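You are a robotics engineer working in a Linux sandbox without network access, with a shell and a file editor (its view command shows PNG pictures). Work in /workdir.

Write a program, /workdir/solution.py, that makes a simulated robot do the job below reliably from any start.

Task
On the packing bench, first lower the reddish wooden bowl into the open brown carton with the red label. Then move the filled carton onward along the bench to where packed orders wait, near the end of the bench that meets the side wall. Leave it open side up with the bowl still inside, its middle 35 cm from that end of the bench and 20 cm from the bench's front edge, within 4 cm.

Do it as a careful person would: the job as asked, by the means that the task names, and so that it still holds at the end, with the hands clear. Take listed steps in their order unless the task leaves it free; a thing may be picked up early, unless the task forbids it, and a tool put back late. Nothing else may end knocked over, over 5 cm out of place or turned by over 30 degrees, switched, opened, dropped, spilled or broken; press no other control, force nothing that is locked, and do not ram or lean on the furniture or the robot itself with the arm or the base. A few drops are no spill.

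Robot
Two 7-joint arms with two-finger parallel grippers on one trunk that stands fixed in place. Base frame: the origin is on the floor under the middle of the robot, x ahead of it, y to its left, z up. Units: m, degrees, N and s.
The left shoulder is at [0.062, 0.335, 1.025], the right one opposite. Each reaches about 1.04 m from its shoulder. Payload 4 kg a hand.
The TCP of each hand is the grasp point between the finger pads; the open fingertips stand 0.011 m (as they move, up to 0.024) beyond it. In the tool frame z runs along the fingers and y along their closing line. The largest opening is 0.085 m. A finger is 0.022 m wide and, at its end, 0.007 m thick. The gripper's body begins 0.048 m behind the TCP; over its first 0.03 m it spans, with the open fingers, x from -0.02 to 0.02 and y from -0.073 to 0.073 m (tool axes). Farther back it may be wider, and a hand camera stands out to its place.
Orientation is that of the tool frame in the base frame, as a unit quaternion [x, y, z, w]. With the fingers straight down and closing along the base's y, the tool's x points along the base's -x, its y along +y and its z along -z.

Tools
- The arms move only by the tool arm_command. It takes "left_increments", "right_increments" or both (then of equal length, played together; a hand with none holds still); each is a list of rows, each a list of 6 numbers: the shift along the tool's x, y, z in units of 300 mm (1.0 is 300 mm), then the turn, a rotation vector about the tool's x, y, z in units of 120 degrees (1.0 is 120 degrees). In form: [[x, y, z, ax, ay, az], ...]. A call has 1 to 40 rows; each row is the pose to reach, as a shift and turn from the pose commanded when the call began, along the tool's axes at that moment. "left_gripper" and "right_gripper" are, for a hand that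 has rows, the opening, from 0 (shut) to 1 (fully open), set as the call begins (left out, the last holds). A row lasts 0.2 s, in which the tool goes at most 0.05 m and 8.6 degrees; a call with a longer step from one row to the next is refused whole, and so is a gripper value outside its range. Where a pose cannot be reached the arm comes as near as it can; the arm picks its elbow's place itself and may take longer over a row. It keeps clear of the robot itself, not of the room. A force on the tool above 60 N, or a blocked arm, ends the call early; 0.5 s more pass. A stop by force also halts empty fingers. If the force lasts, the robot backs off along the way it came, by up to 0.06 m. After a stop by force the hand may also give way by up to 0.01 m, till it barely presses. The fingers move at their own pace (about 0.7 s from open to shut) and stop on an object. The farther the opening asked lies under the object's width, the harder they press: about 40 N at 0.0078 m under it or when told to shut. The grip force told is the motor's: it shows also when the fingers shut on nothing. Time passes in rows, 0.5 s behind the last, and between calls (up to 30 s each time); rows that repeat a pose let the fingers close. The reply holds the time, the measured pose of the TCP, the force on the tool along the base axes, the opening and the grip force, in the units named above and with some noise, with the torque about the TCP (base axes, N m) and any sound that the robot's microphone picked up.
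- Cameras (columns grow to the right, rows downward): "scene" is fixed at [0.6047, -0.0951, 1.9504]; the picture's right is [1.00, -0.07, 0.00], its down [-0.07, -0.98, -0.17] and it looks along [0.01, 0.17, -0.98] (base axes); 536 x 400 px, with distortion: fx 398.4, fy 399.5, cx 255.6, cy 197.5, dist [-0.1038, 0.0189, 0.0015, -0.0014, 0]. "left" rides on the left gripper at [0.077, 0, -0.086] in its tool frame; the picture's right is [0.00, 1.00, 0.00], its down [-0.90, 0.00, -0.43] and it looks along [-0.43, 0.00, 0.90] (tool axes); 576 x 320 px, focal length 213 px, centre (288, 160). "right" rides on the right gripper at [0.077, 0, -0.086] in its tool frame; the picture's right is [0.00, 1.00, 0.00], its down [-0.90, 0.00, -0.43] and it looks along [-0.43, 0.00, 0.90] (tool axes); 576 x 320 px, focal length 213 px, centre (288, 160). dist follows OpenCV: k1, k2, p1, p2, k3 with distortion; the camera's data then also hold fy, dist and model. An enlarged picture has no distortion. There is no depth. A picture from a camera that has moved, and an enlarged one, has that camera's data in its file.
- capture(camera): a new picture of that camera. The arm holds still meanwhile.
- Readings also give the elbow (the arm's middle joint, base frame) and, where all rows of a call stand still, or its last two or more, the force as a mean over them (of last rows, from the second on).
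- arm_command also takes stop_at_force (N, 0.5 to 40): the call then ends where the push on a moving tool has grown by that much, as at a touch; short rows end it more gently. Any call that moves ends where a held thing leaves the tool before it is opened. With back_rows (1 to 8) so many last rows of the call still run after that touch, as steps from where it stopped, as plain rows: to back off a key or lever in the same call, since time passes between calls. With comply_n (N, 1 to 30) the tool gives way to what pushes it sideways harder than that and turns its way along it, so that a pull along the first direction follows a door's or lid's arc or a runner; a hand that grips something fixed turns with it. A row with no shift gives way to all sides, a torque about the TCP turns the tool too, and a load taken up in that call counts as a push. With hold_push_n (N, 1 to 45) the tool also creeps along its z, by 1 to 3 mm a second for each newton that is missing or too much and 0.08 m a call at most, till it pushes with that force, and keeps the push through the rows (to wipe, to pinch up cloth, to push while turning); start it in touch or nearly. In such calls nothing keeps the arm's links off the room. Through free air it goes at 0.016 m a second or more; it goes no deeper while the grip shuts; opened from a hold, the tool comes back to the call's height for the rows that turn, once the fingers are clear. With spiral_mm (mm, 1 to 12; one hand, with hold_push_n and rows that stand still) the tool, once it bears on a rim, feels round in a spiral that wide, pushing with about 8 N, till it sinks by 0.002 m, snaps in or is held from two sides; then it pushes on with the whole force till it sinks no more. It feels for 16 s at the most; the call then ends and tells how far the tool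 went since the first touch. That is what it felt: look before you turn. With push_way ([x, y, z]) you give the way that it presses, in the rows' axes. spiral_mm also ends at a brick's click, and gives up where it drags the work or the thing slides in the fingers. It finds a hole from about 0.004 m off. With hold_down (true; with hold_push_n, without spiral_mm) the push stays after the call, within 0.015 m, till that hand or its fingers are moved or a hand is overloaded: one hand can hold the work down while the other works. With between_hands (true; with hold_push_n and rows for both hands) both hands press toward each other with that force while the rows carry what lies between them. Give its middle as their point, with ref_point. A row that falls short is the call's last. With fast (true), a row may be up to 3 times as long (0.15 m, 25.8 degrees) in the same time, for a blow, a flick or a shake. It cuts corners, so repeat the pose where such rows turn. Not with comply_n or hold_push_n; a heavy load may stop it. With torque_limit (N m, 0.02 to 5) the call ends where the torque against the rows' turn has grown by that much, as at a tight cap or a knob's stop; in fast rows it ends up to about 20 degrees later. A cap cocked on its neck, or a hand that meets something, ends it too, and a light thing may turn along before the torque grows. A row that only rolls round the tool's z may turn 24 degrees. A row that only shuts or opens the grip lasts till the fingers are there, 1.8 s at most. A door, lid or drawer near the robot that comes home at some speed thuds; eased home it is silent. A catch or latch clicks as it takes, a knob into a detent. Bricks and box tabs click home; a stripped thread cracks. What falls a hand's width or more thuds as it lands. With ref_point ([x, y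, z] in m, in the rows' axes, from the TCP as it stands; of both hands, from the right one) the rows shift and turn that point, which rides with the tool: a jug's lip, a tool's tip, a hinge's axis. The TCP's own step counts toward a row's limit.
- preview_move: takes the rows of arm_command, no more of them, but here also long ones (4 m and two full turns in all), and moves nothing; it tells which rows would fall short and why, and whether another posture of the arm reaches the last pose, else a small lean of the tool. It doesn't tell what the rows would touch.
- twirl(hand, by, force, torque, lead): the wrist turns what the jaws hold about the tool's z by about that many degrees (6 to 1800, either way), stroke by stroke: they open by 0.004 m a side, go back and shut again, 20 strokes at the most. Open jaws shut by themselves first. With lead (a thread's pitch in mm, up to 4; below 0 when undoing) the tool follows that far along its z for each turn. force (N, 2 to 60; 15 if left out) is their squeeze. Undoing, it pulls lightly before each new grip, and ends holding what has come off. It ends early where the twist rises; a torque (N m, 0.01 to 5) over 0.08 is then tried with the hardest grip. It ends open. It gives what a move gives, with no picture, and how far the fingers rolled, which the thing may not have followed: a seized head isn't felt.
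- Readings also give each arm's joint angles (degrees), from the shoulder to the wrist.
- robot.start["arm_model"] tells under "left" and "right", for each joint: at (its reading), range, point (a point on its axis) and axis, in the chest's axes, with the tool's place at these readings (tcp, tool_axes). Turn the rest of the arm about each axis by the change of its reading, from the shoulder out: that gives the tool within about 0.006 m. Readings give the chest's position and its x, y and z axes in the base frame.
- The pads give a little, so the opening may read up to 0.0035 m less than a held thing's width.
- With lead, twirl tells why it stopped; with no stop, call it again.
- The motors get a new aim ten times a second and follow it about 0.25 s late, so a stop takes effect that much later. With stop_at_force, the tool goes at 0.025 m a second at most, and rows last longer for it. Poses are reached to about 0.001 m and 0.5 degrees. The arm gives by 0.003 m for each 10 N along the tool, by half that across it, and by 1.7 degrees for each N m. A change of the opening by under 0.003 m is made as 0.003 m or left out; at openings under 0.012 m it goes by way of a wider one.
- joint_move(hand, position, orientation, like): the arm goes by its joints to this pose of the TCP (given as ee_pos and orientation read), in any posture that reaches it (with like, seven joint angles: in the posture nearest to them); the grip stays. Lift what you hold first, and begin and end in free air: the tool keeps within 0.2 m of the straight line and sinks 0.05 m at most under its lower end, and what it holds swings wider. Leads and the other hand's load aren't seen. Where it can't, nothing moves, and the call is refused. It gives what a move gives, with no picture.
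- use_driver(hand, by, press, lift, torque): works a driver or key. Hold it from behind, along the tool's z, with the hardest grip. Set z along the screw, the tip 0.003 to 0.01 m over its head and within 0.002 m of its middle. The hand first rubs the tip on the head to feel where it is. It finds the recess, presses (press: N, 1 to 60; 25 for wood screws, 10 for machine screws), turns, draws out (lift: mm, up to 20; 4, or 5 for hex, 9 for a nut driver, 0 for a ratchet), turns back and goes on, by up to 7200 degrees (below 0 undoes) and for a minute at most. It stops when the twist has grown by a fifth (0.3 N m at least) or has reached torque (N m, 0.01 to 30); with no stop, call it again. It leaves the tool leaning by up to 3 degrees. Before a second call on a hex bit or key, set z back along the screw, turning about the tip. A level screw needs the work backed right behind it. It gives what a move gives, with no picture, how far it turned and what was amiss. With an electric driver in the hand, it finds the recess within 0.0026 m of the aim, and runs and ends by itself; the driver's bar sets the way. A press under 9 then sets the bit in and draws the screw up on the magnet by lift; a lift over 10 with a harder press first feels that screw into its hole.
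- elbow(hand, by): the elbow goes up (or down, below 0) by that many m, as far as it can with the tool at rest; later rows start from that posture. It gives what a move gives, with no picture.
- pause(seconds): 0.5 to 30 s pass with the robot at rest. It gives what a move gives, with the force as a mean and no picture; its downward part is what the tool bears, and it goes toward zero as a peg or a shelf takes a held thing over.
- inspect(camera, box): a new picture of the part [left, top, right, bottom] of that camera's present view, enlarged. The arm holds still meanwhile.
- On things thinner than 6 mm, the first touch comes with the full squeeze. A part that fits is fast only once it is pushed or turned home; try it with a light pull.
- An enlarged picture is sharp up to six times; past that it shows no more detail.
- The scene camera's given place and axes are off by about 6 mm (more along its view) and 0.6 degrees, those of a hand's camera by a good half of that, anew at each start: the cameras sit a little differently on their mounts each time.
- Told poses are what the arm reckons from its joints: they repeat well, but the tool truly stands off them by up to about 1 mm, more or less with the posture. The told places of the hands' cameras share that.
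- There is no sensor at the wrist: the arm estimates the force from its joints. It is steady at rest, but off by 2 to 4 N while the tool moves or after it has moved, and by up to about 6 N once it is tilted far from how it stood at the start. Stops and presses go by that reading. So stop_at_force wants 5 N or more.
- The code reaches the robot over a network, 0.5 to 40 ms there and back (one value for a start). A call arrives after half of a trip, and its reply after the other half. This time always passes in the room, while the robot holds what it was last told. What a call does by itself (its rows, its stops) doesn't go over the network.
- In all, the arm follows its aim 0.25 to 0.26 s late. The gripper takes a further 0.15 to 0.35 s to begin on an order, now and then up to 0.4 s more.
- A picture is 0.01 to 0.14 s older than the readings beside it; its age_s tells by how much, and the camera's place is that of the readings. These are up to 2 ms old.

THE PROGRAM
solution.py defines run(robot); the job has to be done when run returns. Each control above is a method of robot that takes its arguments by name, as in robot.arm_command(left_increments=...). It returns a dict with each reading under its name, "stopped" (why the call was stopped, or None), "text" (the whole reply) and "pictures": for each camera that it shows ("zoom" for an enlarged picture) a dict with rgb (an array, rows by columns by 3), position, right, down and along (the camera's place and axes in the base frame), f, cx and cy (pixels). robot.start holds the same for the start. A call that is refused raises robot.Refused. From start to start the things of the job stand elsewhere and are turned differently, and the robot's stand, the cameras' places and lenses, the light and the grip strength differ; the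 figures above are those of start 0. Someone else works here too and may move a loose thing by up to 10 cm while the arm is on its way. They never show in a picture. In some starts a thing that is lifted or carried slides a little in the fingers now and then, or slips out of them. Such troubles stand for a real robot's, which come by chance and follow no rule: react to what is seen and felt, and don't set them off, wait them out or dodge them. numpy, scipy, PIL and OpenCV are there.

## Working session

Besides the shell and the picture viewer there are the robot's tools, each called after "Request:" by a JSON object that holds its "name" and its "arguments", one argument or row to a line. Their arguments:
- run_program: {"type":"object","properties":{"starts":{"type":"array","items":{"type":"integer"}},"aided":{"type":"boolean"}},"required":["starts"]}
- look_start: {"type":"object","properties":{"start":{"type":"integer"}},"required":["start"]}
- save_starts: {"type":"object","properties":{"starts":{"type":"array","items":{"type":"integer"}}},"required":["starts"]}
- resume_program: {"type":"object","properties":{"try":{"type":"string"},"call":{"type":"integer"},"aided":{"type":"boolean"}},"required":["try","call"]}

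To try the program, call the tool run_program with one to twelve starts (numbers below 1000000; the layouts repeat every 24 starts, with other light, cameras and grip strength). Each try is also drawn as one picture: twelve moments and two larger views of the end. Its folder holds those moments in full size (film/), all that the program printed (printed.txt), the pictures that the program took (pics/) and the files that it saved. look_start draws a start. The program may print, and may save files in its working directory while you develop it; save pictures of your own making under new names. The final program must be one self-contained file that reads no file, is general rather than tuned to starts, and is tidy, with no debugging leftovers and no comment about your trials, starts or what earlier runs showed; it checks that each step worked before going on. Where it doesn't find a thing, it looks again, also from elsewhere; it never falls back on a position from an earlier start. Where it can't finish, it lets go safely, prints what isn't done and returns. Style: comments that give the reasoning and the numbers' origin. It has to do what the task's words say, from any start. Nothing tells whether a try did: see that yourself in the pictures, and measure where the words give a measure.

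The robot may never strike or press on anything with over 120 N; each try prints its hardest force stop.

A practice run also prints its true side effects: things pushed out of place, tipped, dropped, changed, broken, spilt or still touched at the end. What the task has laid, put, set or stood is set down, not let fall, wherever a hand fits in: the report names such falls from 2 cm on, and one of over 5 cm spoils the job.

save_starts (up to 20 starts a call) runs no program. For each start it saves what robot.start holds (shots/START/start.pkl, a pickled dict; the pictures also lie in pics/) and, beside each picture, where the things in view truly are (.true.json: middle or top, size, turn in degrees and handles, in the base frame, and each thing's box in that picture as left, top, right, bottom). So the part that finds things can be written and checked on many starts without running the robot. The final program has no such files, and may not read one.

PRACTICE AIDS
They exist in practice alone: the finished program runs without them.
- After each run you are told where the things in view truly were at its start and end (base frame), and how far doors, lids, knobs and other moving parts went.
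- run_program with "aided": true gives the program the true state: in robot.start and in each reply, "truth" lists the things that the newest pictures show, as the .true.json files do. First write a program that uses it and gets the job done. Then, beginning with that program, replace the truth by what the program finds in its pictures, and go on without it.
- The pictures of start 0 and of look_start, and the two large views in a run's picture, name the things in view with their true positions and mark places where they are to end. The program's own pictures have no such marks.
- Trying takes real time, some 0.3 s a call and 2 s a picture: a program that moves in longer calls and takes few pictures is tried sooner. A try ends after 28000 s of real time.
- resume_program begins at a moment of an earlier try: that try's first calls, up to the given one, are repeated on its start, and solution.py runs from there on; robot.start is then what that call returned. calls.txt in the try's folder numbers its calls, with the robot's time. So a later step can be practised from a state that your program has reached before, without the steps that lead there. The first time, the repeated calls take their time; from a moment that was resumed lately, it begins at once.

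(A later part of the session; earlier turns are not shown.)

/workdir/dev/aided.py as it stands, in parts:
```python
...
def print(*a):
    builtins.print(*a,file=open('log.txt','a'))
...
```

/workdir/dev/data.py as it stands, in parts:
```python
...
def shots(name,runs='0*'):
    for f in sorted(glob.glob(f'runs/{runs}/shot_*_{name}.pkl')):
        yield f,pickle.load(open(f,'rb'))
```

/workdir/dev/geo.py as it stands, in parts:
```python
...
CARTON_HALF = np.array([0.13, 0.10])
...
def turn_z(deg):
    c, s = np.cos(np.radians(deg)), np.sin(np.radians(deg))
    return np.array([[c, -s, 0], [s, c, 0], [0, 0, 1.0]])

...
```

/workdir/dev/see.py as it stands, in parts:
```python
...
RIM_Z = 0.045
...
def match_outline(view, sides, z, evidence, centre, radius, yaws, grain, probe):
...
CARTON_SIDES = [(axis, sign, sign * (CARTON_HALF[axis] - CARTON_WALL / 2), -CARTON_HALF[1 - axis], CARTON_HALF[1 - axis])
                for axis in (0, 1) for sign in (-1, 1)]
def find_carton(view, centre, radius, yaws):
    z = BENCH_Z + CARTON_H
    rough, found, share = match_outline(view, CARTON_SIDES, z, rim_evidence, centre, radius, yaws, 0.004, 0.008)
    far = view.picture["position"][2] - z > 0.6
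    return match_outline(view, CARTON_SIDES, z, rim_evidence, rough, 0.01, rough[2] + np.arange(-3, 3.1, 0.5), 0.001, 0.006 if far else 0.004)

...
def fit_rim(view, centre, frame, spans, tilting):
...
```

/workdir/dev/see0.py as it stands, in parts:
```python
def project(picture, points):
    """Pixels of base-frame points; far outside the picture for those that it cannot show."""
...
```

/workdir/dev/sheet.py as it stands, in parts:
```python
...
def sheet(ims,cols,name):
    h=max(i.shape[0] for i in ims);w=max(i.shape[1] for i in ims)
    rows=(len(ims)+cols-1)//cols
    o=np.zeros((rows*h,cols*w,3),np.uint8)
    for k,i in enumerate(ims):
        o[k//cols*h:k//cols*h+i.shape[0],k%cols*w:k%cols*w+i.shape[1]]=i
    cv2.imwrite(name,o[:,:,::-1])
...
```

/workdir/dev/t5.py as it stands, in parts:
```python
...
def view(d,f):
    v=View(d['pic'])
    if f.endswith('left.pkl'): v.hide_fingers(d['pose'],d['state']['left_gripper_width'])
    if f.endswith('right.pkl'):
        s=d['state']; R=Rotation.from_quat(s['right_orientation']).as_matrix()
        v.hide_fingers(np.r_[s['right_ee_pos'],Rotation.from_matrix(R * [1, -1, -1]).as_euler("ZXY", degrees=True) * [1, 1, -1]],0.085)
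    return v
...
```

```bash
cd /workdir && cat dev/aided.py dev/see0.py dev/see.py
```

```text
import pickle,builtins
def print(*a):
    builtins.print(*a,file=open('log.txt','a'))
np.set_printoptions(precision=4,suppress=True,linewidth=200)
class Arms:
    def __init__(self, robot):
        self.robot = robot
        self.state = robot.start
        self.n=0
    def pose(self, hand="left"):
        p = np.array(self.state[hand + "_ee_pos"], float)
        R = Rotation.from_quat(self.state[hand + "_orientation"]).as_matrix()
        angles = Rotation.from_matrix(R * [1, -1, -1]).as_euler("ZXY", degrees=True) * [1, 1, -1]
        d = p - SHOULDER[hand]
        near = np.degrees(np.arctan2(d[1], d[0])) + self.state[hand + "_joint angles"][6] * (1 if hand == "right" else -1)
        angles[0] = near + wrap(angles[0] - near)
        return np.r_[p, angles]
    def rows(self, poses, hand):
        now = self.pose(hand)
        R = axes(now)
        shifts = (poses[:, :3] - now[:3]) @ R / 0.3
        turns = Rotation.from_matrix(R.T @ axes(poses)).as_rotvec(degrees=True) / 120
        return np.hstack([shifts, turns]).tolist()
    def move(self, way, hand="left", step=0.035, opening=None, **options):
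        way = np.vstack([self.pose(hand), way])
        legs = np.diff(way, axis=0)
        rows = np.maximum(np.linalg.norm(legs[:, :3], axis=1) / step, np.abs(legs[:, 3:]).sum(1) / (200 * step))
        marks = np.r_[0, np.cumsum(rows + 1e-6)]
        at = np.linspace(0, marks[-1], int(np.ceil(marks[-1])) + 1)[1:]
        poses = np.column_stack([np.interp(at, marks, column) for column in way.T])
        if opening is not None:
            options[hand + "_gripper"] = opening / 0.085
        for part in np.array_split(poses, int(np.ceil(len(poses) / (0.8/step if step>0.02 else 40)))):
            self.state = self.robot.arm_command(**{hand + "_increments": self.rows(part, hand)}, **options)
            if self.state["stopped"]:
                break
        s=self.state
        print('move',hand,way[-1],'err',self.pose(hand)-way[-1],s['stopped'],s[hand+'_joint angles'],s[hand+'_contact_force'],s[hand+'_moment'],s[hand+'_gripper_width'],s[hand+'_finger_force'])
        return self.state["stopped"]
    def fingers(self, opening):
        self.state = s = self.robot.arm_command(left_increments=[[0.0] * 6] * 3, left_gripper=opening / 0.085)
        hand='left'
        print('fingers',opening,s['stopped'],s[hand+'_contact_force'],s[hand+'_moment'],s[hand+'_gripper_width'],s[hand+'_finger_force'])
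        return self.state["left_gripper_width"]
    def shot(self,cam,name):
        r=self.robot.capture(camera=cam)
        T={t['name'].split()[-1]:t for t in r['truth']}
        pickle.dump(dict(pic=r['pictures'][cam],truth=T,pose=self.pose('left'),state={k:v for k,v in self.state.items() if k!='pictures'}),open(f'shot_{self.n:02d}_{name}_{cam}.pkl','wb')); self.n+=1
        print('shot',name,cam,{k:(t.get('centre'),t.get('yaw'),t.get('tilt')) for k,t in T.items() if k in ('bowl','carton')})
        self.T.update(T)
        return T

def look_pose(hand, target, lean, height=0.38):
    d = target[:2] - SHOULDER[hand][:2]
    pose = np.array([0, 0, 0, np.degrees(np.arctan2(d[1], d[0])), 0, lean], float)
    eye = np.r_[target[:2] - d / np.linalg.norm(d) * height * np.tan(np.radians(lean - 15)), BENCH_Z + height]
    pose[:3] = eye - axes(pose) @ [0.077, 0, -0.086]
    return pose

def run(robot):
    A=Arms(robot); A.T={t['name'].split()[-1]:t for t in robot.start['truth']}
    bowl=lambda: np.array([*A.T['bowl']['centre'][:2],BENCH_Z])
    carton=lambda: np.array([*A.T['carton']['centre'][:2],A.T['carton']['yaw']])
    A.move([[0.50,-0.26,1.18,90,0,10],[0.67,-0.27,1.15,0,0,17]],'right')
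    A.shot('right','bench')
    goal=np.array(A.T['bench']['top'][:2])-[0.1,0.33]
    A.move([[0.40,-0.33,1.17,0,0,20]],'right')
    for k in range(4):
        b=bowl()
        cost,grip,put,side,lean,tip,*_=plan_transfer(b,carton())[0]
        print('plan',cost,side,lean,tip)
        hover = shifted(grip, -0.07 * axes(grip)[:, 2])
        high = pulled_in(shifted(hover, [0, 0, 0.1]), EASY_REACH)
        A.move([high],opening=0.045)
        A.shot('left','high')
        A.move([hover],step=0.025)
        A.shot('left','hover')
        if np.linalg.norm(bowl()-b)<0.004: break
        A.move([high])
    A.move([grip],step=0.01,stop_at_force=10)
    A.fingers(0)
    A.shot('left','gripped')
    load=held_bowl(side,lean)
    lifted=over_carton(grip,load)
    A.move([lifted],step=0.02)
    A.shot('left','lifted')
    for k in range(4):
        c=carton()
        cost,above,put=min((plan_lowering(c, load, h, side * (BOWL_FLARE - tip), lean) for h in range(-120, 120, 6)), key=lambda p: p[0])
        A.move(pulled_in(line(A.pose(),above,8)[1:],EASY_REACH),step=0.025)
        A.shot('left','above'); A.shot('scene','above')
        if np.abs(carton()-c).max()<0.004: break
    A.move([shifted(put,[0,0,-0.004])],step=0.01,stop_at_force=7)
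    A.shot('left','down')
    A.fingers(0.024)
    A.shot('left','released')
    A.move([above],step=0.015)
    A.move([pulled_in(look_pose('left',carton(),25),EASY_REACH)],opening=0.085)
    A.shot('left','look'); A.shot('scene','look')
    for k in range(4):
        c=carton()
        cost,grip,turn,_=plan_slide(c,goal)[0]
        hover = shifted(grip, -0.07 * axes(grip)[:, 2])
        A.move([hover],opening=0.05)
        A.shot('left','chover')
        if np.abs(carton()-c).max()<0.004: break
    A.move([grip],step=0.01,stop_at_force=10)
    A.fingers(0)
    A.shot('left','cgripped')
    way=slide_way(grip,c,goal,turn)
    A.move(way[1:],step=0.015)
    A.shot('left','slid')
    A.fingers(0.04)
    A.move([shifted(way[-1], -0.07 * axes(way[-1])[:, 2])],step=0.02)
    A.move([pulled_in(look_pose('left',carton(),35),EASY_REACH)],opening=0.085)
    A.shot('left','final')
    A.move([[0.45,0.25,1.18,-20,0,25]])
    A.shot('scene','final')
    print('goal err',carton()[:2]-goal)

def project(picture, points):
    """Pixels of base-frame points; far outside the picture for those that it cannot show."""
    d = points - picture["position"]
    depth = d @ picture["along"]
    u, v = (d @ picture[axis] / np.maximum(depth, 1e-3) for axis in ("right", "down"))
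    r2 = np.minimum(u * u + v * v, 5.0)
    k1, k2, p1, p2, k3 = picture.get("dist", np.zeros(5))
    gain = 1 + r2 * (k1 + r2 * (k2 + r2 * k3))
    x = u * gain + 2 * p1 * u * v + p2 * (r2 + 2 * u * u)
    y = v * gain + 2 * p2 * u * v + p1 * (r2 + 2 * v * v)
    pixels = np.stack([picture["f"] * x + picture["cx"], picture.get("fy", picture["f"]) * y + picture["cy"]], -1) - 0.5
    return np.where(((depth > 0.01) & (r2 < (1.5 if k1 else 5.0)))[..., None], pixels, -1000.0)
import cv2
from scipy.optimize import least_squares
RIM_Z = 0.045

class View:
    def __init__(self, picture):
        self.picture = picture
        r, g, b = np.moveaxis(np.log(cv2.GaussianBlur(picture["rgb"].astype(np.float32), (0, 0), 0.6) + 6), -1, 0)
        self.colour = np.dstack([g, (r - g) - 0.55 * (g - b), g - b])
        self.free = np.ones(g.shape, np.uint8)

    def hide(self, points, margin=5):
        pixels = project(self.picture, points)
        hull = cv2.convexHull(np.round(pixels[pixels[:, 0] > -999]).astype(np.int32))
        cv2.fillConvexPoly(self.free, hull, 0)
        cv2.polylines(self.free, [hull], True, 0, 2 * margin)

    def hide_fingers(self, pose, opening):
        for part in finger_parts(opening):
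            self.hide(placed(part, pose))

    def blurred(self, grain, z):
        sigma = 0.4 * grain * self.picture["f"] / (self.picture["position"][2] - z)
        return cv2.GaussianBlur(self.colour, (0, 0), max(sigma, 0.3))

    def sample(self, points, colour=None):
        pixels = project(self.picture, points).astype(np.float32)
        values = cv2.remap(self.colour if colour is None else colour, pixels, None, cv2.INTER_LINEAR, borderMode=cv2.BORDER_REPLICATE)
        return values, cv2.remap(self.free, pixels, None, cv2.INTER_NEAREST).astype(np.float32)

def finger_parts(opening):
    y = opening / 2
    tip = 0.057 * np.cos(np.arcsin((y - 0.005) / 0.057)) - 0.032
    parts = [block((0, -0.045, -0.06), (0, 0.045, -0.06), (0.02, 0, 0.008))]
    for s in (-1, 1):
        joint = (0, s * (y + 0.017), tip - 0.05)
        parts.append(block((0, s * (y + 0.006), tip), (0, s * (y + 0.007), tip - 0.04), (0.011, 0.007, 0)))
        parts.append(np.vstack([block(joint, joint, (0.019, 0.017, 0.008)),
                                block((0, s * 0.006, -0.07), (0, s * 0.07, -0.072), (0.018, 0, 0.005))]))
    return parts

def grid(centre, z, half, grain, yaw=0.0):
    n = int(half / grain)
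    a = np.arange(-n, n + 1) * grain
    R = turn_z(yaw)
    return np.array([centre[0], centre[1], z]) + a[:, None, None] * R[:, 0] + a[None, :, None] * R[:, 1]

def moved(image, axis, n):
    """image[i + n] along that axis"""
    return np.roll(image, -int(round(n)), axis)

def match_outline(view, sides, z, evidence, centre, radius, yaws, grain, probe):
    size = max(max(abs(at), abs(a), abs(b)) for _, _, at, a, b in sides)
    colour = view.blurred(grain, z)
    best = (-np.inf,)
    for yaw in yaws:
        points = grid(centre, z, radius + size + probe + 2 * grain, grain, yaw)
        values, free = view.sample(points, colour)
        found, shown = np.zeros((2, 2) + free.shape, np.float32)
        for axis, sign, at, a, b in sides:
            n = sign * probe / grain
            seen = free * moved(free, axis, n) * moved(free, axis, -n)
            proof = evidence(moved(values, axis, -n), values, moved(values, axis, n)) * seen
            length = int((b - a) / grain) | 1
            for total, layer in ((found, proof), (shown, seen)):
                summed = cv2.boxFilter(layer, -1, (length, 1) if axis == 0 else (1, length), normalize=False)
                total[axis] += moved(moved(summed, axis, at / grain), 1 - axis, (a + b) / 2 / grain) * grain
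        score = found.sum(0) - 0.4 * shown.sum(0)
        score[np.linalg.norm(points[..., :2] - centre[:2], axis=-1) > radius] = -np.inf
        i, j = np.unravel_index(np.argmax(score), score.shape)
        if score[i, j] > best[0]:
            best = (score[i, j], np.r_[points[i, j, :2], yaw], found[:, i, j].copy(), shown[:, i, j].copy())
    return best[1], best[2], best[2].sum() / max(best[3].sum(), 1e-6)

def rim_evidence(inside, on, outside):
    inner, outer = on - inside, on - outside
    cardboard = np.clip((on[..., 2] - 0.14) / 0.06, 0, 1) * np.clip((inside[..., 2] - 0.12) / 0.06, 0, 1)
    return cardboard * (np.clip(inner[..., 0] / 0.12, 0, 1) + np.clip(np.maximum(outer[..., 0] / 0.15, 0) + outer[..., 1] / 0.05, 0, 1)) / 2

CARTON_SIDES = [(axis, sign, sign * (CARTON_HALF[axis] - CARTON_WALL / 2), -CARTON_HALF[1 - axis], CARTON_HALF[1 - axis])
                for axis in (0, 1) for sign in (-1, 1)]

def find_carton(view, centre, radius, yaws):
    z = BENCH_Z + CARTON_H
    rough, found, share = match_outline(view, CARTON_SIDES, z, rim_evidence, centre, radius, yaws, 0.004, 0.008)
    far = view.picture["position"][2] - z > 0.6
    return match_outline(view, CARTON_SIDES, z, rim_evidence, rough, 0.01, rough[2] + np.arange(-3, 3.1, 0.5), 0.001, 0.006 if far else 0.004)

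def edge_evidence(inside, on, outside):
    fall = inside - outside
    wood = np.clip((inside[..., 2] - 0.16) / 0.06, 0, 1)
    return wood * np.clip(np.maximum(fall[..., 0] / 0.8, fall[..., 2] / 0.12), 0, 1)

BENCH_SIDES = [(0, -1, 0, 0, 0.5), (1, -1, 0, 0, 0.3)]

def find_corner(view, centre, radius):
    rough, found, share = match_outline(view, BENCH_SIDES, BENCH_Z, edge_evidence, centre, radius, np.arange(-15, 15.1, 1.5), 0.005, 0.005)
    return match_outline(view, BENCH_SIDES, BENCH_Z, edge_evidence, rough, 0.012, rough[2] + np.arange(-1.5, 1.6, 0.3), 0.0015, 0.0015)

def fit_rim(view, centre, frame, spans, tilting):
    spokes = ring(1.0, 0.0, 90)
    for span in spans:
        radii = BOWL_R + np.arange(-span - 0.003, span + 0.0031, 0.0005)
        values, free = view.sample(centre + radii[None, :, None] * (spokes @ frame.T)[:, None])
        red = cv2.blur(values[..., 1], (5, 1))
        fall = (red[:, :-12] - red[:, 12:]) * free[:, :-12] * free[:, 12:]
        peak = cv2.blur(fall, (5, 1)).argmax(1)
        good = fall[np.arange(len(peak)), peak] > 0.04
        shown = free[:, len(radii) // 2] > 0
        if good.sum() < 15:
            return centre, frame, 0, 0
        rays = centre + radii[peak + 6, None] * (spokes @ frame.T) - view.picture["position"]
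        rays = rays[good]

        def unpack(x):
            return centre + frame @ (x[:3] * [1, 1, tilting]), frame @ Rotation.from_rotvec(np.r_[x[3:], 0] * tilting).as_matrix()

        def misfit(x):
            c, F = unpack(x)
            eye = view.picture["position"] - c
            hits = eye - rays * ((eye @ F[:, 2]) / (rays @ F[:, 2]))[:, None]
            return np.r_[np.linalg.norm(hits, axis=1) - BOWL_R, x * [0.02, 0.02, 0.02, 0.002, 0.002]]

        fit = least_squares(misfit, np.zeros(5), loss="cauchy", f_scale=0.0015)
        centre, frame = unpack(fit.x)
    on_rim = (np.abs(fit.fun[:-5]) < 0.003).sum()
    return centre, frame, on_rim / len(spokes), on_rim / max(shown.sum(), 1)

def find_bowl(view, centre, radius, foot_z=BENCH_Z):
    z, grain = foot_z + RIM_Z, 0.004
    points = grid(centre, z, radius + 0.1, grain)
    values, free = view.sample(points, view.blurred(1.5 * grain, z))
    layers = np.dstack([values[..., 1], free])
    score = np.zeros(free.shape)
    for dx, dy, _ in ring(1 / grain, 0, 32):
        inner, outer = (moved(moved(layers, 0, r * dx), 1, r * dy) for r in (BOWL_R - 0.01, BOWL_R + 0.01))
        score += (np.clip((inner[..., 0] - outer[..., 0]) / 0.08, -0.5, 1) - 0.4) * inner[..., 1] * outer[..., 1]
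    score[np.linalg.norm(points[..., :2] - centre[:2], axis=-1) > radius] = -np.inf
    rough = points[np.unravel_index(np.argmax(score), score.shape)]
    rim, _, arc, share = fit_rim(view, rough, np.eye(3), (0.012, 0.006), False)
    return np.r_[rim[:2], foot_z], arc, share
```

```bash
cd /workdir && cat dev/data.py dev/t5.py dev/t3.py dev/pick.py; ls runs | tail -40; nproc
```

```text
import glob,pickle,json,numpy as np
def starts():
    for d in sorted(glob.glob('shots/*'),key=lambda s:int(s.split('/')[1])):
        s=pickle.load(open(d+'/start.pkl','rb')); T={}
        for c in ['scene','left','right']:
            for t in json.load(open(f'{d}/pics/000_{c}.true.json'))['things']: T[t['name'].split()[-1]]=t
        yield d,dict(pic=s['pictures']['scene'],truth=T,state=s)
def shots(name,runs='0*'):
    for f in sorted(glob.glob(f'runs/{runs}/shot_*_{name}.pkl')):
        yield f,pickle.load(open(f,'rb'))
import sys,cv2,time; sys.path.insert(0,'dev')
exec(open('dev/geo.py').read()+open('dev/see0.py').read()+open('dev/see.py').read())
from data import *
np.set_printoptions(precision=2,suppress=True,linewidth=200)
def view(d,f):
    v=View(d['pic'])
    if f.endswith('left.pkl'): v.hide_fingers(d['pose'],d['state']['left_gripper_width'])
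    if f.endswith('right.pkl'):
        s=d['state']; R=Rotation.from_quat(s['right_orientation']).as_matrix()
        v.hide_fingers(np.r_[s['right_ee_pos'],Rotation.from_matrix(R * [1, -1, -1]).as_euler("ZXY", degrees=True) * [1, 1, -1]],0.085)
    return v
def report(name,rows,lim):
    F=[r[0] for r in rows]; A=np.array([r[1] for r in rows])
    print(name,len(A),'mean',A.mean(0),'sd',A.std(0),'\n   min',A.min(0),'max',A.max(0))
    for f,a in zip(F,A):
        if lim(a): print('    ',f,a)
if __name__=='__main__':
    t=time.time()
    rows=[];rc=[]
    for f,d in starts():
        v=View(d['pic']);T=d['truth']
        b,arc,share=find_bowl(v,np.array([0.9,0.05]),0.45)
        rows.append((f,[*(b[:2]-T['bowl']['centre'][:2])*1e3,arc,share]))
        c,found,share=find_carton(v,np.array([0.85,0.1]),0.45,np.arange(0,180,3))
        rc.append((f,[*(c[:2]-T['carton']['centre'][:2])*1e3,wrap(c[2]-T['carton']['yaw'],180),*found,share]))
    report('scene bowl',rows,lambda a:np.hypot(*a[:2])>30)
    report('scene carton',rc,lambda a:np.hypot(*a[:2])>30 or abs(a[2])>3)
    print(time.time()-t)
    rows=[]
    for f,d in shots('bench_right'):
        try: top=next(dd for ff,dd in starts() if ff=='shots/%d'%(int(f.split('start')[1].split('/')[0])%24))['truth']['bench']['top']
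        except KeyError: continue
        c,found,share=find_corner(view(d,f),np.array([0.6,-0.5]),0.25)
        g=c[:2]+turn_z(c[2])[:2,:2]@[0.2,0.35]
        rows.append((f,[*(g-(np.array(top[:2])-[0.1,0.33]))*1e3,c[2],*found,share]))
    report('goal',rows,lambda a:np.hypot(*a[:2])>12)
    for name in ['high_left','hover_left','look_left','final_left']:
        rows=[]
        for f,d in shots(name):
            T=d['truth']
            if 'bowl' not in T: continue
            B=np.array(T['bowl']['centre'])
            b,arc,share=find_bowl(view(d,f),B+[0.05,-0.04,0],0.14,B[2]-0.024)
            rows.append((f,[*(b[:2]-B[:2])*1e3,arc,share]))
        report('bowl '+name,rows,lambda a:np.hypot(*a[:2])>9)
    for name in ['above_left','look_left','chover_left','final_left']:
        rows=[]
        for f,d in shots(name):
            T=d['truth']; C=np.array([*T['carton']['centre'][:2],T['carton']['yaw']]); v=view(d,f)
            if name=='above_left' and T['bowl']['centre'][2]>1:
                p=d['pose']; side=1 if (axes(p).T@(T['bowl']['centre']-p[:3]))[1]<0 else -1
                g=bowl_grip(np.zeros(3),0,side,p[5]); v.hide(placed((BOWL_POINTS-g[:3])@axes(g),p),10)
            c,found,share=find_carton(v,C[:2]+[0.05,-0.04],0.13,C[2]+np.arange(-23,25,3))
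            rows.append((f,[*(c[:2]-C[:2])*1e3,wrap(c[2]-C[2],180),*found,share]))
        report('carton '+name,rows,lambda a:np.hypot(*a[:2])>9 or abs(a[2])>2)
    print(time.time()-t)
import sys,json,time; sys.path.insert(0,'dev')
exec(open('dev/geo.py').read()+open('dev/plan.py').read())
from t1 import truth
np.set_printoptions(precision=3,suppress=True,linewidth=200)
for n in range(24):
    T=truth(n if n!=20 else 0); b=np.array(T['bench']['top'][:2])-[0.1,0.33]
    T=truth(n); c=T['carton']; carton=np.array([*c['centre'][:2],c['yaw']]); bowl=np.array([*T['bowl']['centre'][:2],0.88])
    t=time.time(); P=plan_transfer(bowl,carton); t1=time.time()-t
    p=P[0]; S=plan_slide(carton,b); s=S[0]
    print(n,'%.1f %.1f'%(t1,time.time()-t-t1),len(P),'%.2f %.2f %.2f'%(p[0],p[6],p[7]),p[3:6],p[1][3].round(),p[2][3].round(),'| slide %.2f'%s[0],s[1],s[2],round(s[3],3))
import sys,glob,pickle,cv2,numpy as np
sys.path.insert(0,'dev')
from sheet import sheet
ims=[]
for pat in sys.argv[3:]:
  for f in sorted(glob.glob(pat)):
    d=pickle.load(open(f,'rb')); im=d['pic']['rgb'].copy()
    if im.shape[0]>320: im=cv2.resize(im,None,fx=0.8,fy=0.8)
    im=cv2.resize(im,None,fx=float(sys.argv[2]),fy=float(sys.argv[2]),interpolation=cv2.INTER_CUBIC)
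    cv2.putText(im,f[5:-4].replace('shot_',''),(5,20),0,0.6,(255,255,0),2); ims.append(im)
sheet(ims,int(sys.argv[1]),'dev/a.png')
003_start0
004_start0
005_start0
006_start0
007_start0
008_start0
009_start1
009_start10
009_start11
009_start12
009_start2
009_start3
009_start4
009_start5
009_start6
009_start7
009_start8
009_start9
010_start13
010_start14
010_start15
010_start16
010_start17
010_start18
010_start19
010_start20
010_start21
010_start22
010_start23
010_start24
2
```

```bash
cd /workdir && cat dev/sheet.py dev/ov.py && cat > dev/t6.py <<'EOF'
import sys; sys.path.insert(0,'dev')
from t5 import *
from sheet import sheet
ims=[]
def rect(c,z=0.99,h=CARTON_HALF-0.002):
    P=np.array([[h[0],h[1],0],[-h[0],h[1],0],[-h[0],-h[1],0],[h[0],-h[1],0],[h[0],h[1],0]])
    P=np.vstack([np.linspace(a,b,20) for a,b in zip(P[:-1],P[1:])])
    return P@turn_z(c[2]).T+[c[0],c[1],z]
def draw(im,pic,P,col,k):
    px=project(pic,P)
    for p in px:
        if p[0]>-999: cv2.circle(im,(int((p[0]+.5)*k),int((p[1]+.5)*k)),1,col,-1)
for pat in sys.argv[1:]:
  for f in sorted(glob.glob(pat)):
    d=pickle.load(open(f,'rb'));T=d['truth']; C=np.array([*T['carton']['centre'][:2],T['carton']['yaw']]); v=view(d,f)
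    c,found,share=find_carton(v,C[:2]+[0.05,-0.04],0.13,C[2]+np.arange(-23,25,3))
    print(f,(c-C)*[1e3,1e3,1],found,share,d['pic']['position'])
    k=1.6
    im=cv2.resize(d['pic']['rgb'],None,fx=k,fy=k,interpolation=cv2.INTER_CUBIC)
    draw(im,d['pic'],rect(C),(0,255,0),k); draw(im,d['pic'],rect(c),(255,0,255),k)
    cv2.putText(im,f[5:-4].replace('shot_',''),(5,20),0,0.6,(255,255,0),2); ims.append(im)
sheet(ims,2,'dev/a.png')
EOF
python3 dev/t6.py 'runs/009_start3/*look_left.pkl' 'runs/009_start5/*look_left.pkl' 'runs/009_start4/*chover_left.pkl' 'runs/009_start5/*chover_left.pkl' 'runs/010_start16/*chover_left.pkl' 'runs/010_start21/*chover_left.pkl'
```

```text
import pickle,sys,cv2,numpy as np
def sheet(ims,cols,name):
    h=max(i.shape[0] for i in ims);w=max(i.shape[1] for i in ims)
    rows=(len(ims)+cols-1)//cols
    o=np.zeros((rows*h,cols*w,3),np.uint8)
    for k,i in enumerate(ims):
        o[k//cols*h:k//cols*h+i.shape[0],k%cols*w:k%cols*w+i.shape[1]]=i
    cv2.imwrite(name,o[:,:,::-1])
if __name__=='__main__':
  for a in range(0,24,12):
    ims=[]
    for n in range(a,a+12):
        s=pickle.load(open(f'shots/{n}/start.pkl','rb'))
        im=s['pictures']['scene']['rgb'].copy()
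        cv2.putText(im,str(n),(5,25),0,0.9,(255,255,0),2)
        ims.append(im)
    sheet(ims,4,f'dev/scene_{a}.png')
import sys,json,cv2,numpy as np
sys.path.insert(0,'dev')
from lib import *
def proj(c,P):
    d=P-np.array(c['position']); z=d@np.array(c['along'])
    return np.stack([d@np.array(c['right'])/z*c['f']+c['cx'],d@np.array(c['down'])/z*c['f']+c['cy']],-1)
out=[]
for f,x in [('012_right',[-1,0,0]),('014_right',[-1,0,0]),('018_right',[0,-1,0])]:
    c=json.load(open(f'runs/004_start0/pics/{f}.json')); im=cv2.imread(f'runs/004_start0/pics/{f}.png')
    im=(255*(im/255.)**0.5).astype(np.uint8)
    S=6; im=cv2.resize(im,None,fx=S,fy=S,interpolation=cv2.INTER_CUBIC)
    R=frame([0,0,-1],x); p=np.array([0.5,0.2,1.1])
    for a in np.arange(-0.1,0.121,0.02):
        for z in np.arange(-0.14,0.03,0.02):
            q=[a,0,z] if x[0] else [0,a,z]
            u=(proj(c,p+R@q)+0.0)*S
            cv2.circle(im,tuple(int(v) for v in u),3,(0,0,255) if abs(a)<1e-6 or abs(z)<1e-6 else (0,255,0),-1)
    u=proj(c,p)*S
    out.append(im[int(u[1])-150:,int(u[0])-350:int(u[0])+500][:800])
from sheet import sheet
sheet([o[:,:,::-1] for o in out],2,'dev/a.png')
runs/009_start3/shot_09_look_left.pkl [18.43  3.96 -1.  ] [0.14 0.4 ] 0.8259266 [0.65 0.3  1.26]
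runs/009_start5/shot_09_look_left.pkl [1.68 9.36 0.5 ] [0.17 0.26] 0.51910365 [0.66 0.22 1.26]
runs/009_start4/shot_11_chover_left.pkl [-10.56  -5.67   0.  ] [0.19 0.21] 0.6938158 [0.72 0.27 1.15]
runs/009_start5/shot_11_chover_left.pkl [-14.36  11.83   0.  ] [0.15 0.32] 0.64537895 [0.62 0.28 1.15]
runs/010_start16/shot_11_chover_left.pkl [-10.3    8.01   1.  ] [0.16 0.28] 0.7067092 [0.79 0.44 1.15]
runs/010_start21/shot_11_chover_left.pkl [11.64  6.16 -0.5 ] [0.1  0.24] 0.67655617 [0.59 0.25 1.16]
```

View /workdir/dev/a.png

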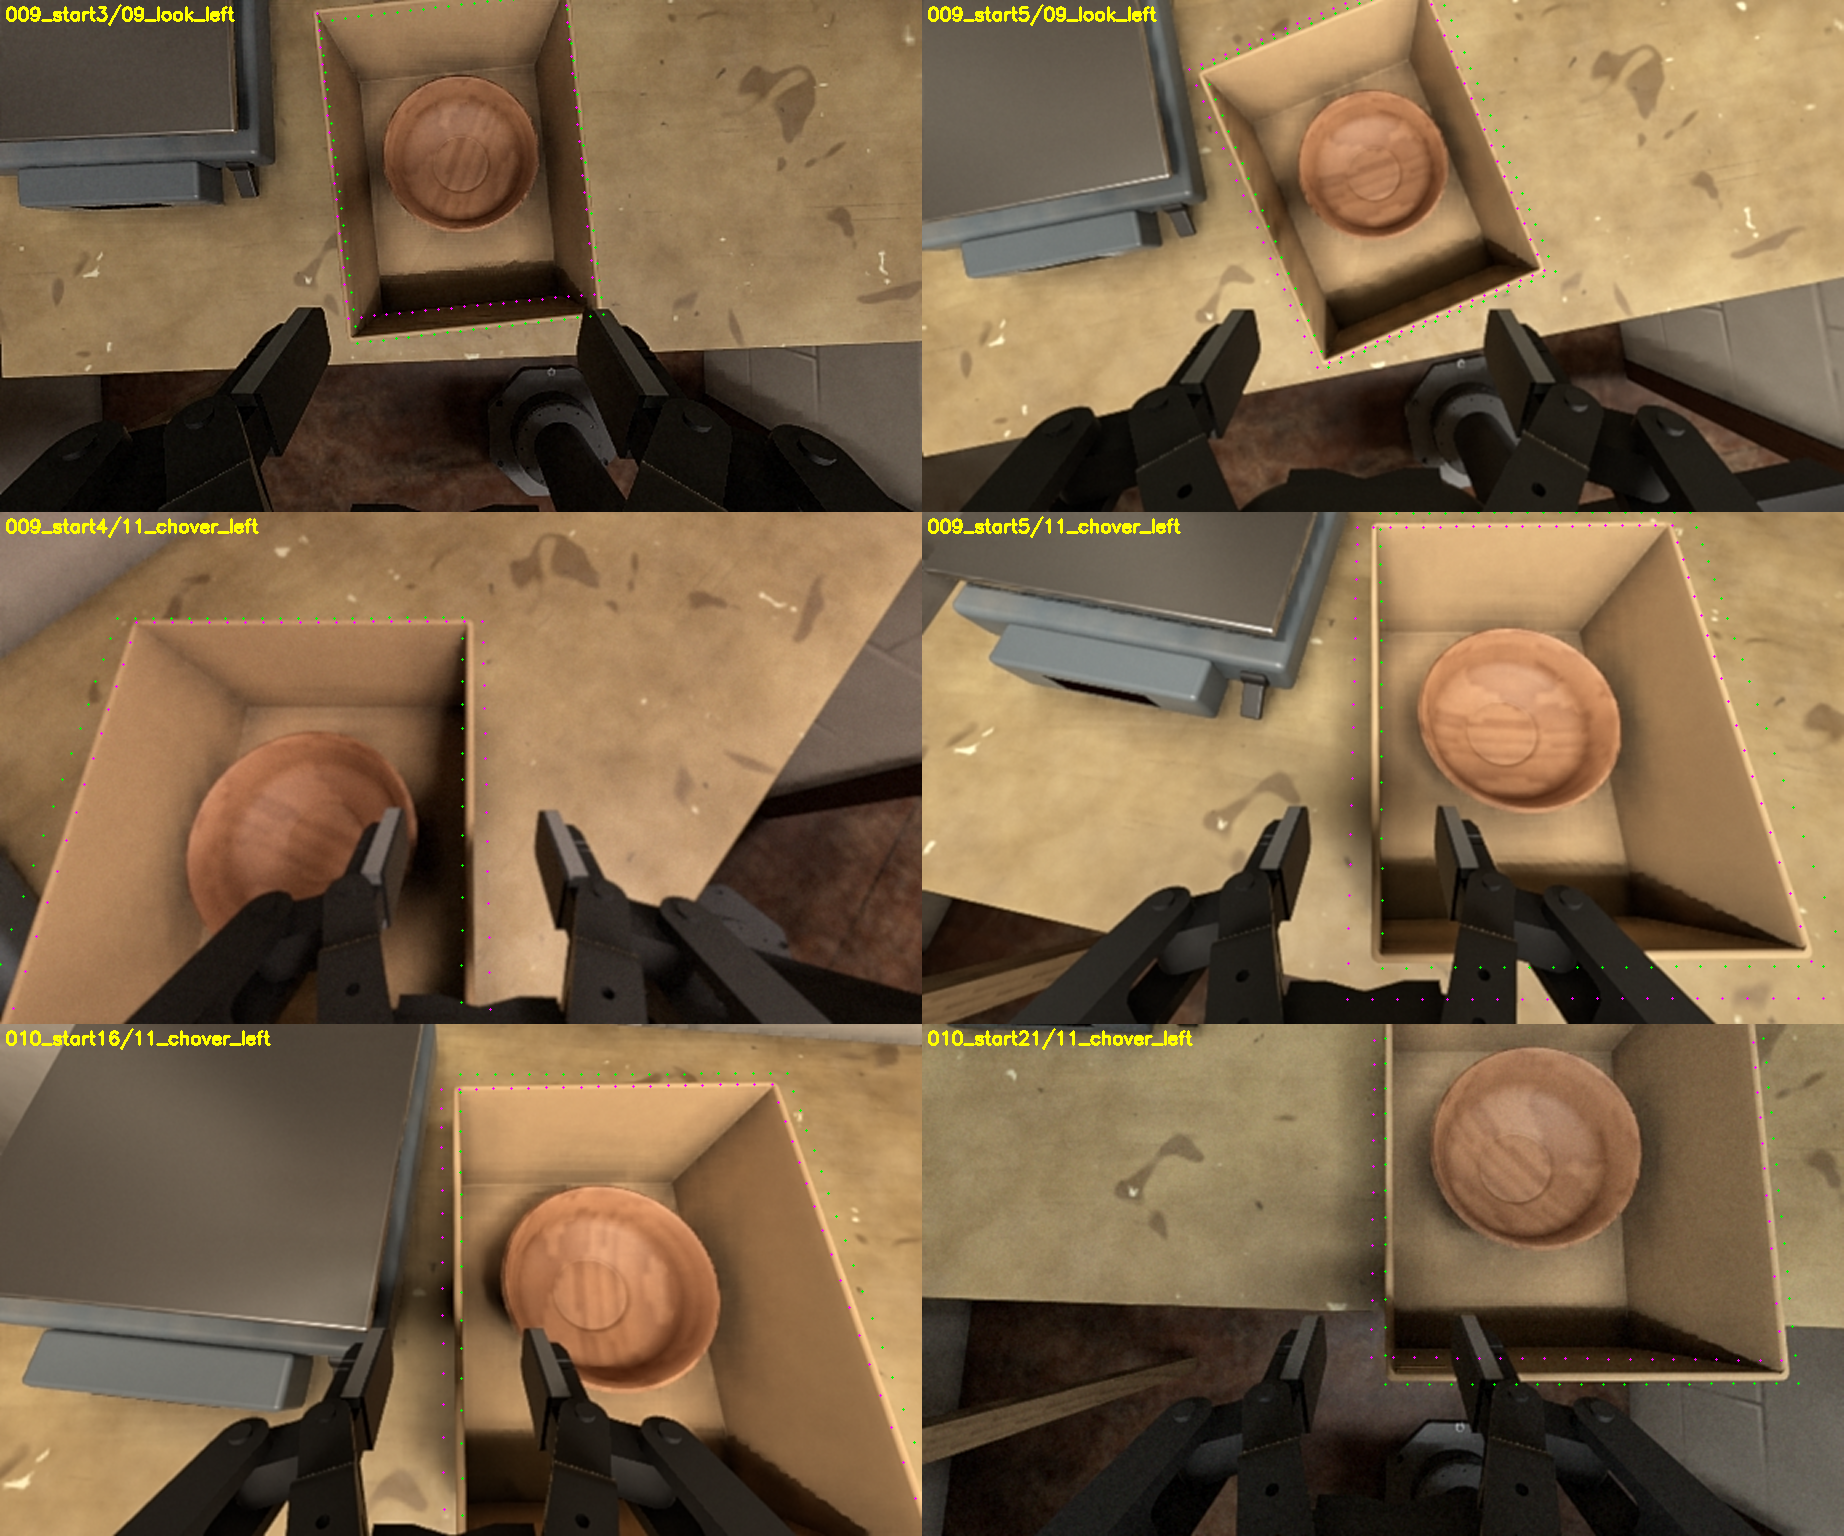

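```bash
cd /workdir && cat > dev/t7.py <<'EOF'
import sys; sys.path.insert(0,'dev')
from t5 import *
for f,d in shots('look_left','0[01][089]*'):
    T=d['truth']; C=np.array([*T['carton']['centre'][:2],T['carton']['yaw']]); v=view(d,f)
    out=[]
    for dz in np.arange(-0.024,0.025,0.003):
        c,found,share=match_outline(v, CARTON_SIDES, 0.99+dz, rim_evidence, C, 0.016, C[2] + np.arange(-1.5, 1.6, 0.5), 0.001, 0.004)
        out.append((found.sum(),dz,*((c-C)*[1e3,1e3,1]),share))
    b=max(out)
    B=np.array(T['bowl']['centre'])
    rim,_,arc,share=fit_rim(v,np.r_[B[:2],0.884+RIM_Z],np.eye(3),(0.012,0.006),False)
    print(f[5:20],np.array(b)*[1,1e3,1,1,1,1],d['pic']['f'],T['carton']['size'],T['carton']['centre'][2],(rim[:2]-B[:2])*1e3,arc,share)
EOF
python3 dev/t7.py
```

```text
008_start0/shot [ 0.85 -0.    0.17  1.99  0.    0.92] 212.6 [0.26, 0.2, 0.11] 0.935 [2.09 2.47] 0.8222222222222222 0.8222222222222222
009_start1/shot [ 0.66 -3.   -0.05 -1.    0.    0.87] 212.6 [0.26, 0.2, 0.11] 0.935 [ 2.21 -0.2 ] 0.9222222222222223 0.9222222222222223
009_start10/sho [ 0.8  -3.    1.81 -0.86 -0.5   0.93] 212.6 [0.26, 0.2, 0.11] 0.935 [2.69 0.09] 0.8777777777777778 0.8777777777777778
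009_start11/sho [ 0.82  3.   -1.37 -3.76  0.    0.94] 212.6 [0.26, 0.2, 0.11] 0.935 [ 3.69 -2.94] 0.8 0.8
009_start12/sho [ 0.72 -3.   -0.8  -0.6   0.    0.86] 212.6 [0.26, 0.2, 0.11] 0.935 [0.4  0.35] 1.0 1.0
009_start2/shot [ 0.74 -0.   -3.84 -1.14  0.5   0.92] 212.6 [0.26, 0.2, 0.11] 0.935 [-1.85  0.13] 1.0 1.0
009_start3/shot [ 0.62  3.    1.89  2.1  -1.    0.89] 212.6 [0.26, 0.2, 0.11] 0.935 [5.64 0.55] 0.7333333333333333 0.7333333333333333
009_start4/shot [ 0.72 -6.   -0.49 -7.05  0.    0.84] 212.6 [0.26, 0.2, 0.11] 0.935 [-0.87 -5.95] 0.9 0.9
009_start5/shot [ 0.75 -9.    0.92  5.31  0.    0.88] 212.6 [0.26, 0.2, 0.11] 0.935 [0.47 6.39] 1.0 1.0
009_start6/shot [ 0.72 -0.    0.35  0.94 -0.5   0.9 ] 212.6 [0.26, 0.2, 0.11] 0.935 [-0.76  2.54] 0.8 0.8
009_start7/shot [ 0.81 -3.   -3.02  1.97  0.5   0.92] 212.6 [0.26, 0.2, 0.11] 0.935 [-1.89  2.48] 0.8555555555555555 0.8555555555555555
009_start8/shot [ 0.82 -6.   -1.16 -4.96  0.5   0.94] 212.6 [0.26, 0.2, 0.11] 0.935 [-1.03 -4.57] 0.9222222222222223 0.9222222222222223
009_start9/shot [ 0.72  6.   -1.22 -0.71  0.    0.96] 212.6 [0.26, 0.2, 0.11] 0.935 [ 1.02 -1.39] 0.7333333333333333 0.7333333333333333
010_start13/sho [ 0.74 -0.   -1.49  4.22  0.    0.89] 212.6 [0.26, 0.2, 0.11] 0.935 [-0.26  4.67] 0.9777777777777777 0.9777777777777777
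010_start14/sho [ 0.47 -6.    0.66  3.09  0.5   0.97] 212.6 [0.26, 0.2, 0.11] 0.935 [ 2.39 14.7 ] 0.8111111111111111 0.8111111111111111
010_start15/sho [ 0.8  -3.   -4.31 -1.2   0.    0.91] 212.6 [0.26, 0.2, 0.11] 0.935 [-2.3  -1.49] 0.7888888888888889 0.7888888888888889
010_start16/sho [ 0.74 -6.   -4.2   1.53  0.5   0.89] 212.6 [0.26, 0.2, 0.11] 0.935 [-3.5  1.6] 1.0 1.0
010_start17/sho [ 0.8  -0.    0.56  1.3  -0.5   0.93] 212.6 [0.26, 0.2, 0.11] 0.935 [-4.27  6.4 ] 0.4777777777777778 0.6935483870967742
010_start18/sho [ 0.76 -0.   -0.97  1.75  0.    0.92] 212.6 [0.26, 0.2, 0.11] 0.935 [1.08 1.45] 1.0 1.0
010_start19/sho [ 0.8  -0.    4.17  3.4  -1.    0.94] 212.6 [0.26, 0.2, 0.11] 0.935 [6.82 3.25] 0.9 0.9
010_start21/sho [ 0.79 -6.    0.1  -3.    0.    0.96] 212.6 [0.26, 0.2, 0.11] 0.935 [-0.07 -3.43] 0.9777777777777777 0.9777777777777777
010_start22/sho [0.68 3.   0.24 0.97 0.   0.9 ] 212.6 [0.26, 0.2, 0.11] 0.935 [3.54 2.15] 0.8888888888888888 0.8888888888888888
010_start23/sho [ 0.75 -0.   -4.05  0.75 -0.5   0.92] 212.6 [0.26, 0.2, 0.11] 0.935 [-2.99  3.72] 0.7777777777777778 0.7777777777777778
010_start24/sho [0.87 6.   3.16 1.73 0.   0.94] 212.6 [0.26, 0.2, 0.11] 0.935 [8.15 2.92] 0.7333333333333333 0.7333333333333333
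```

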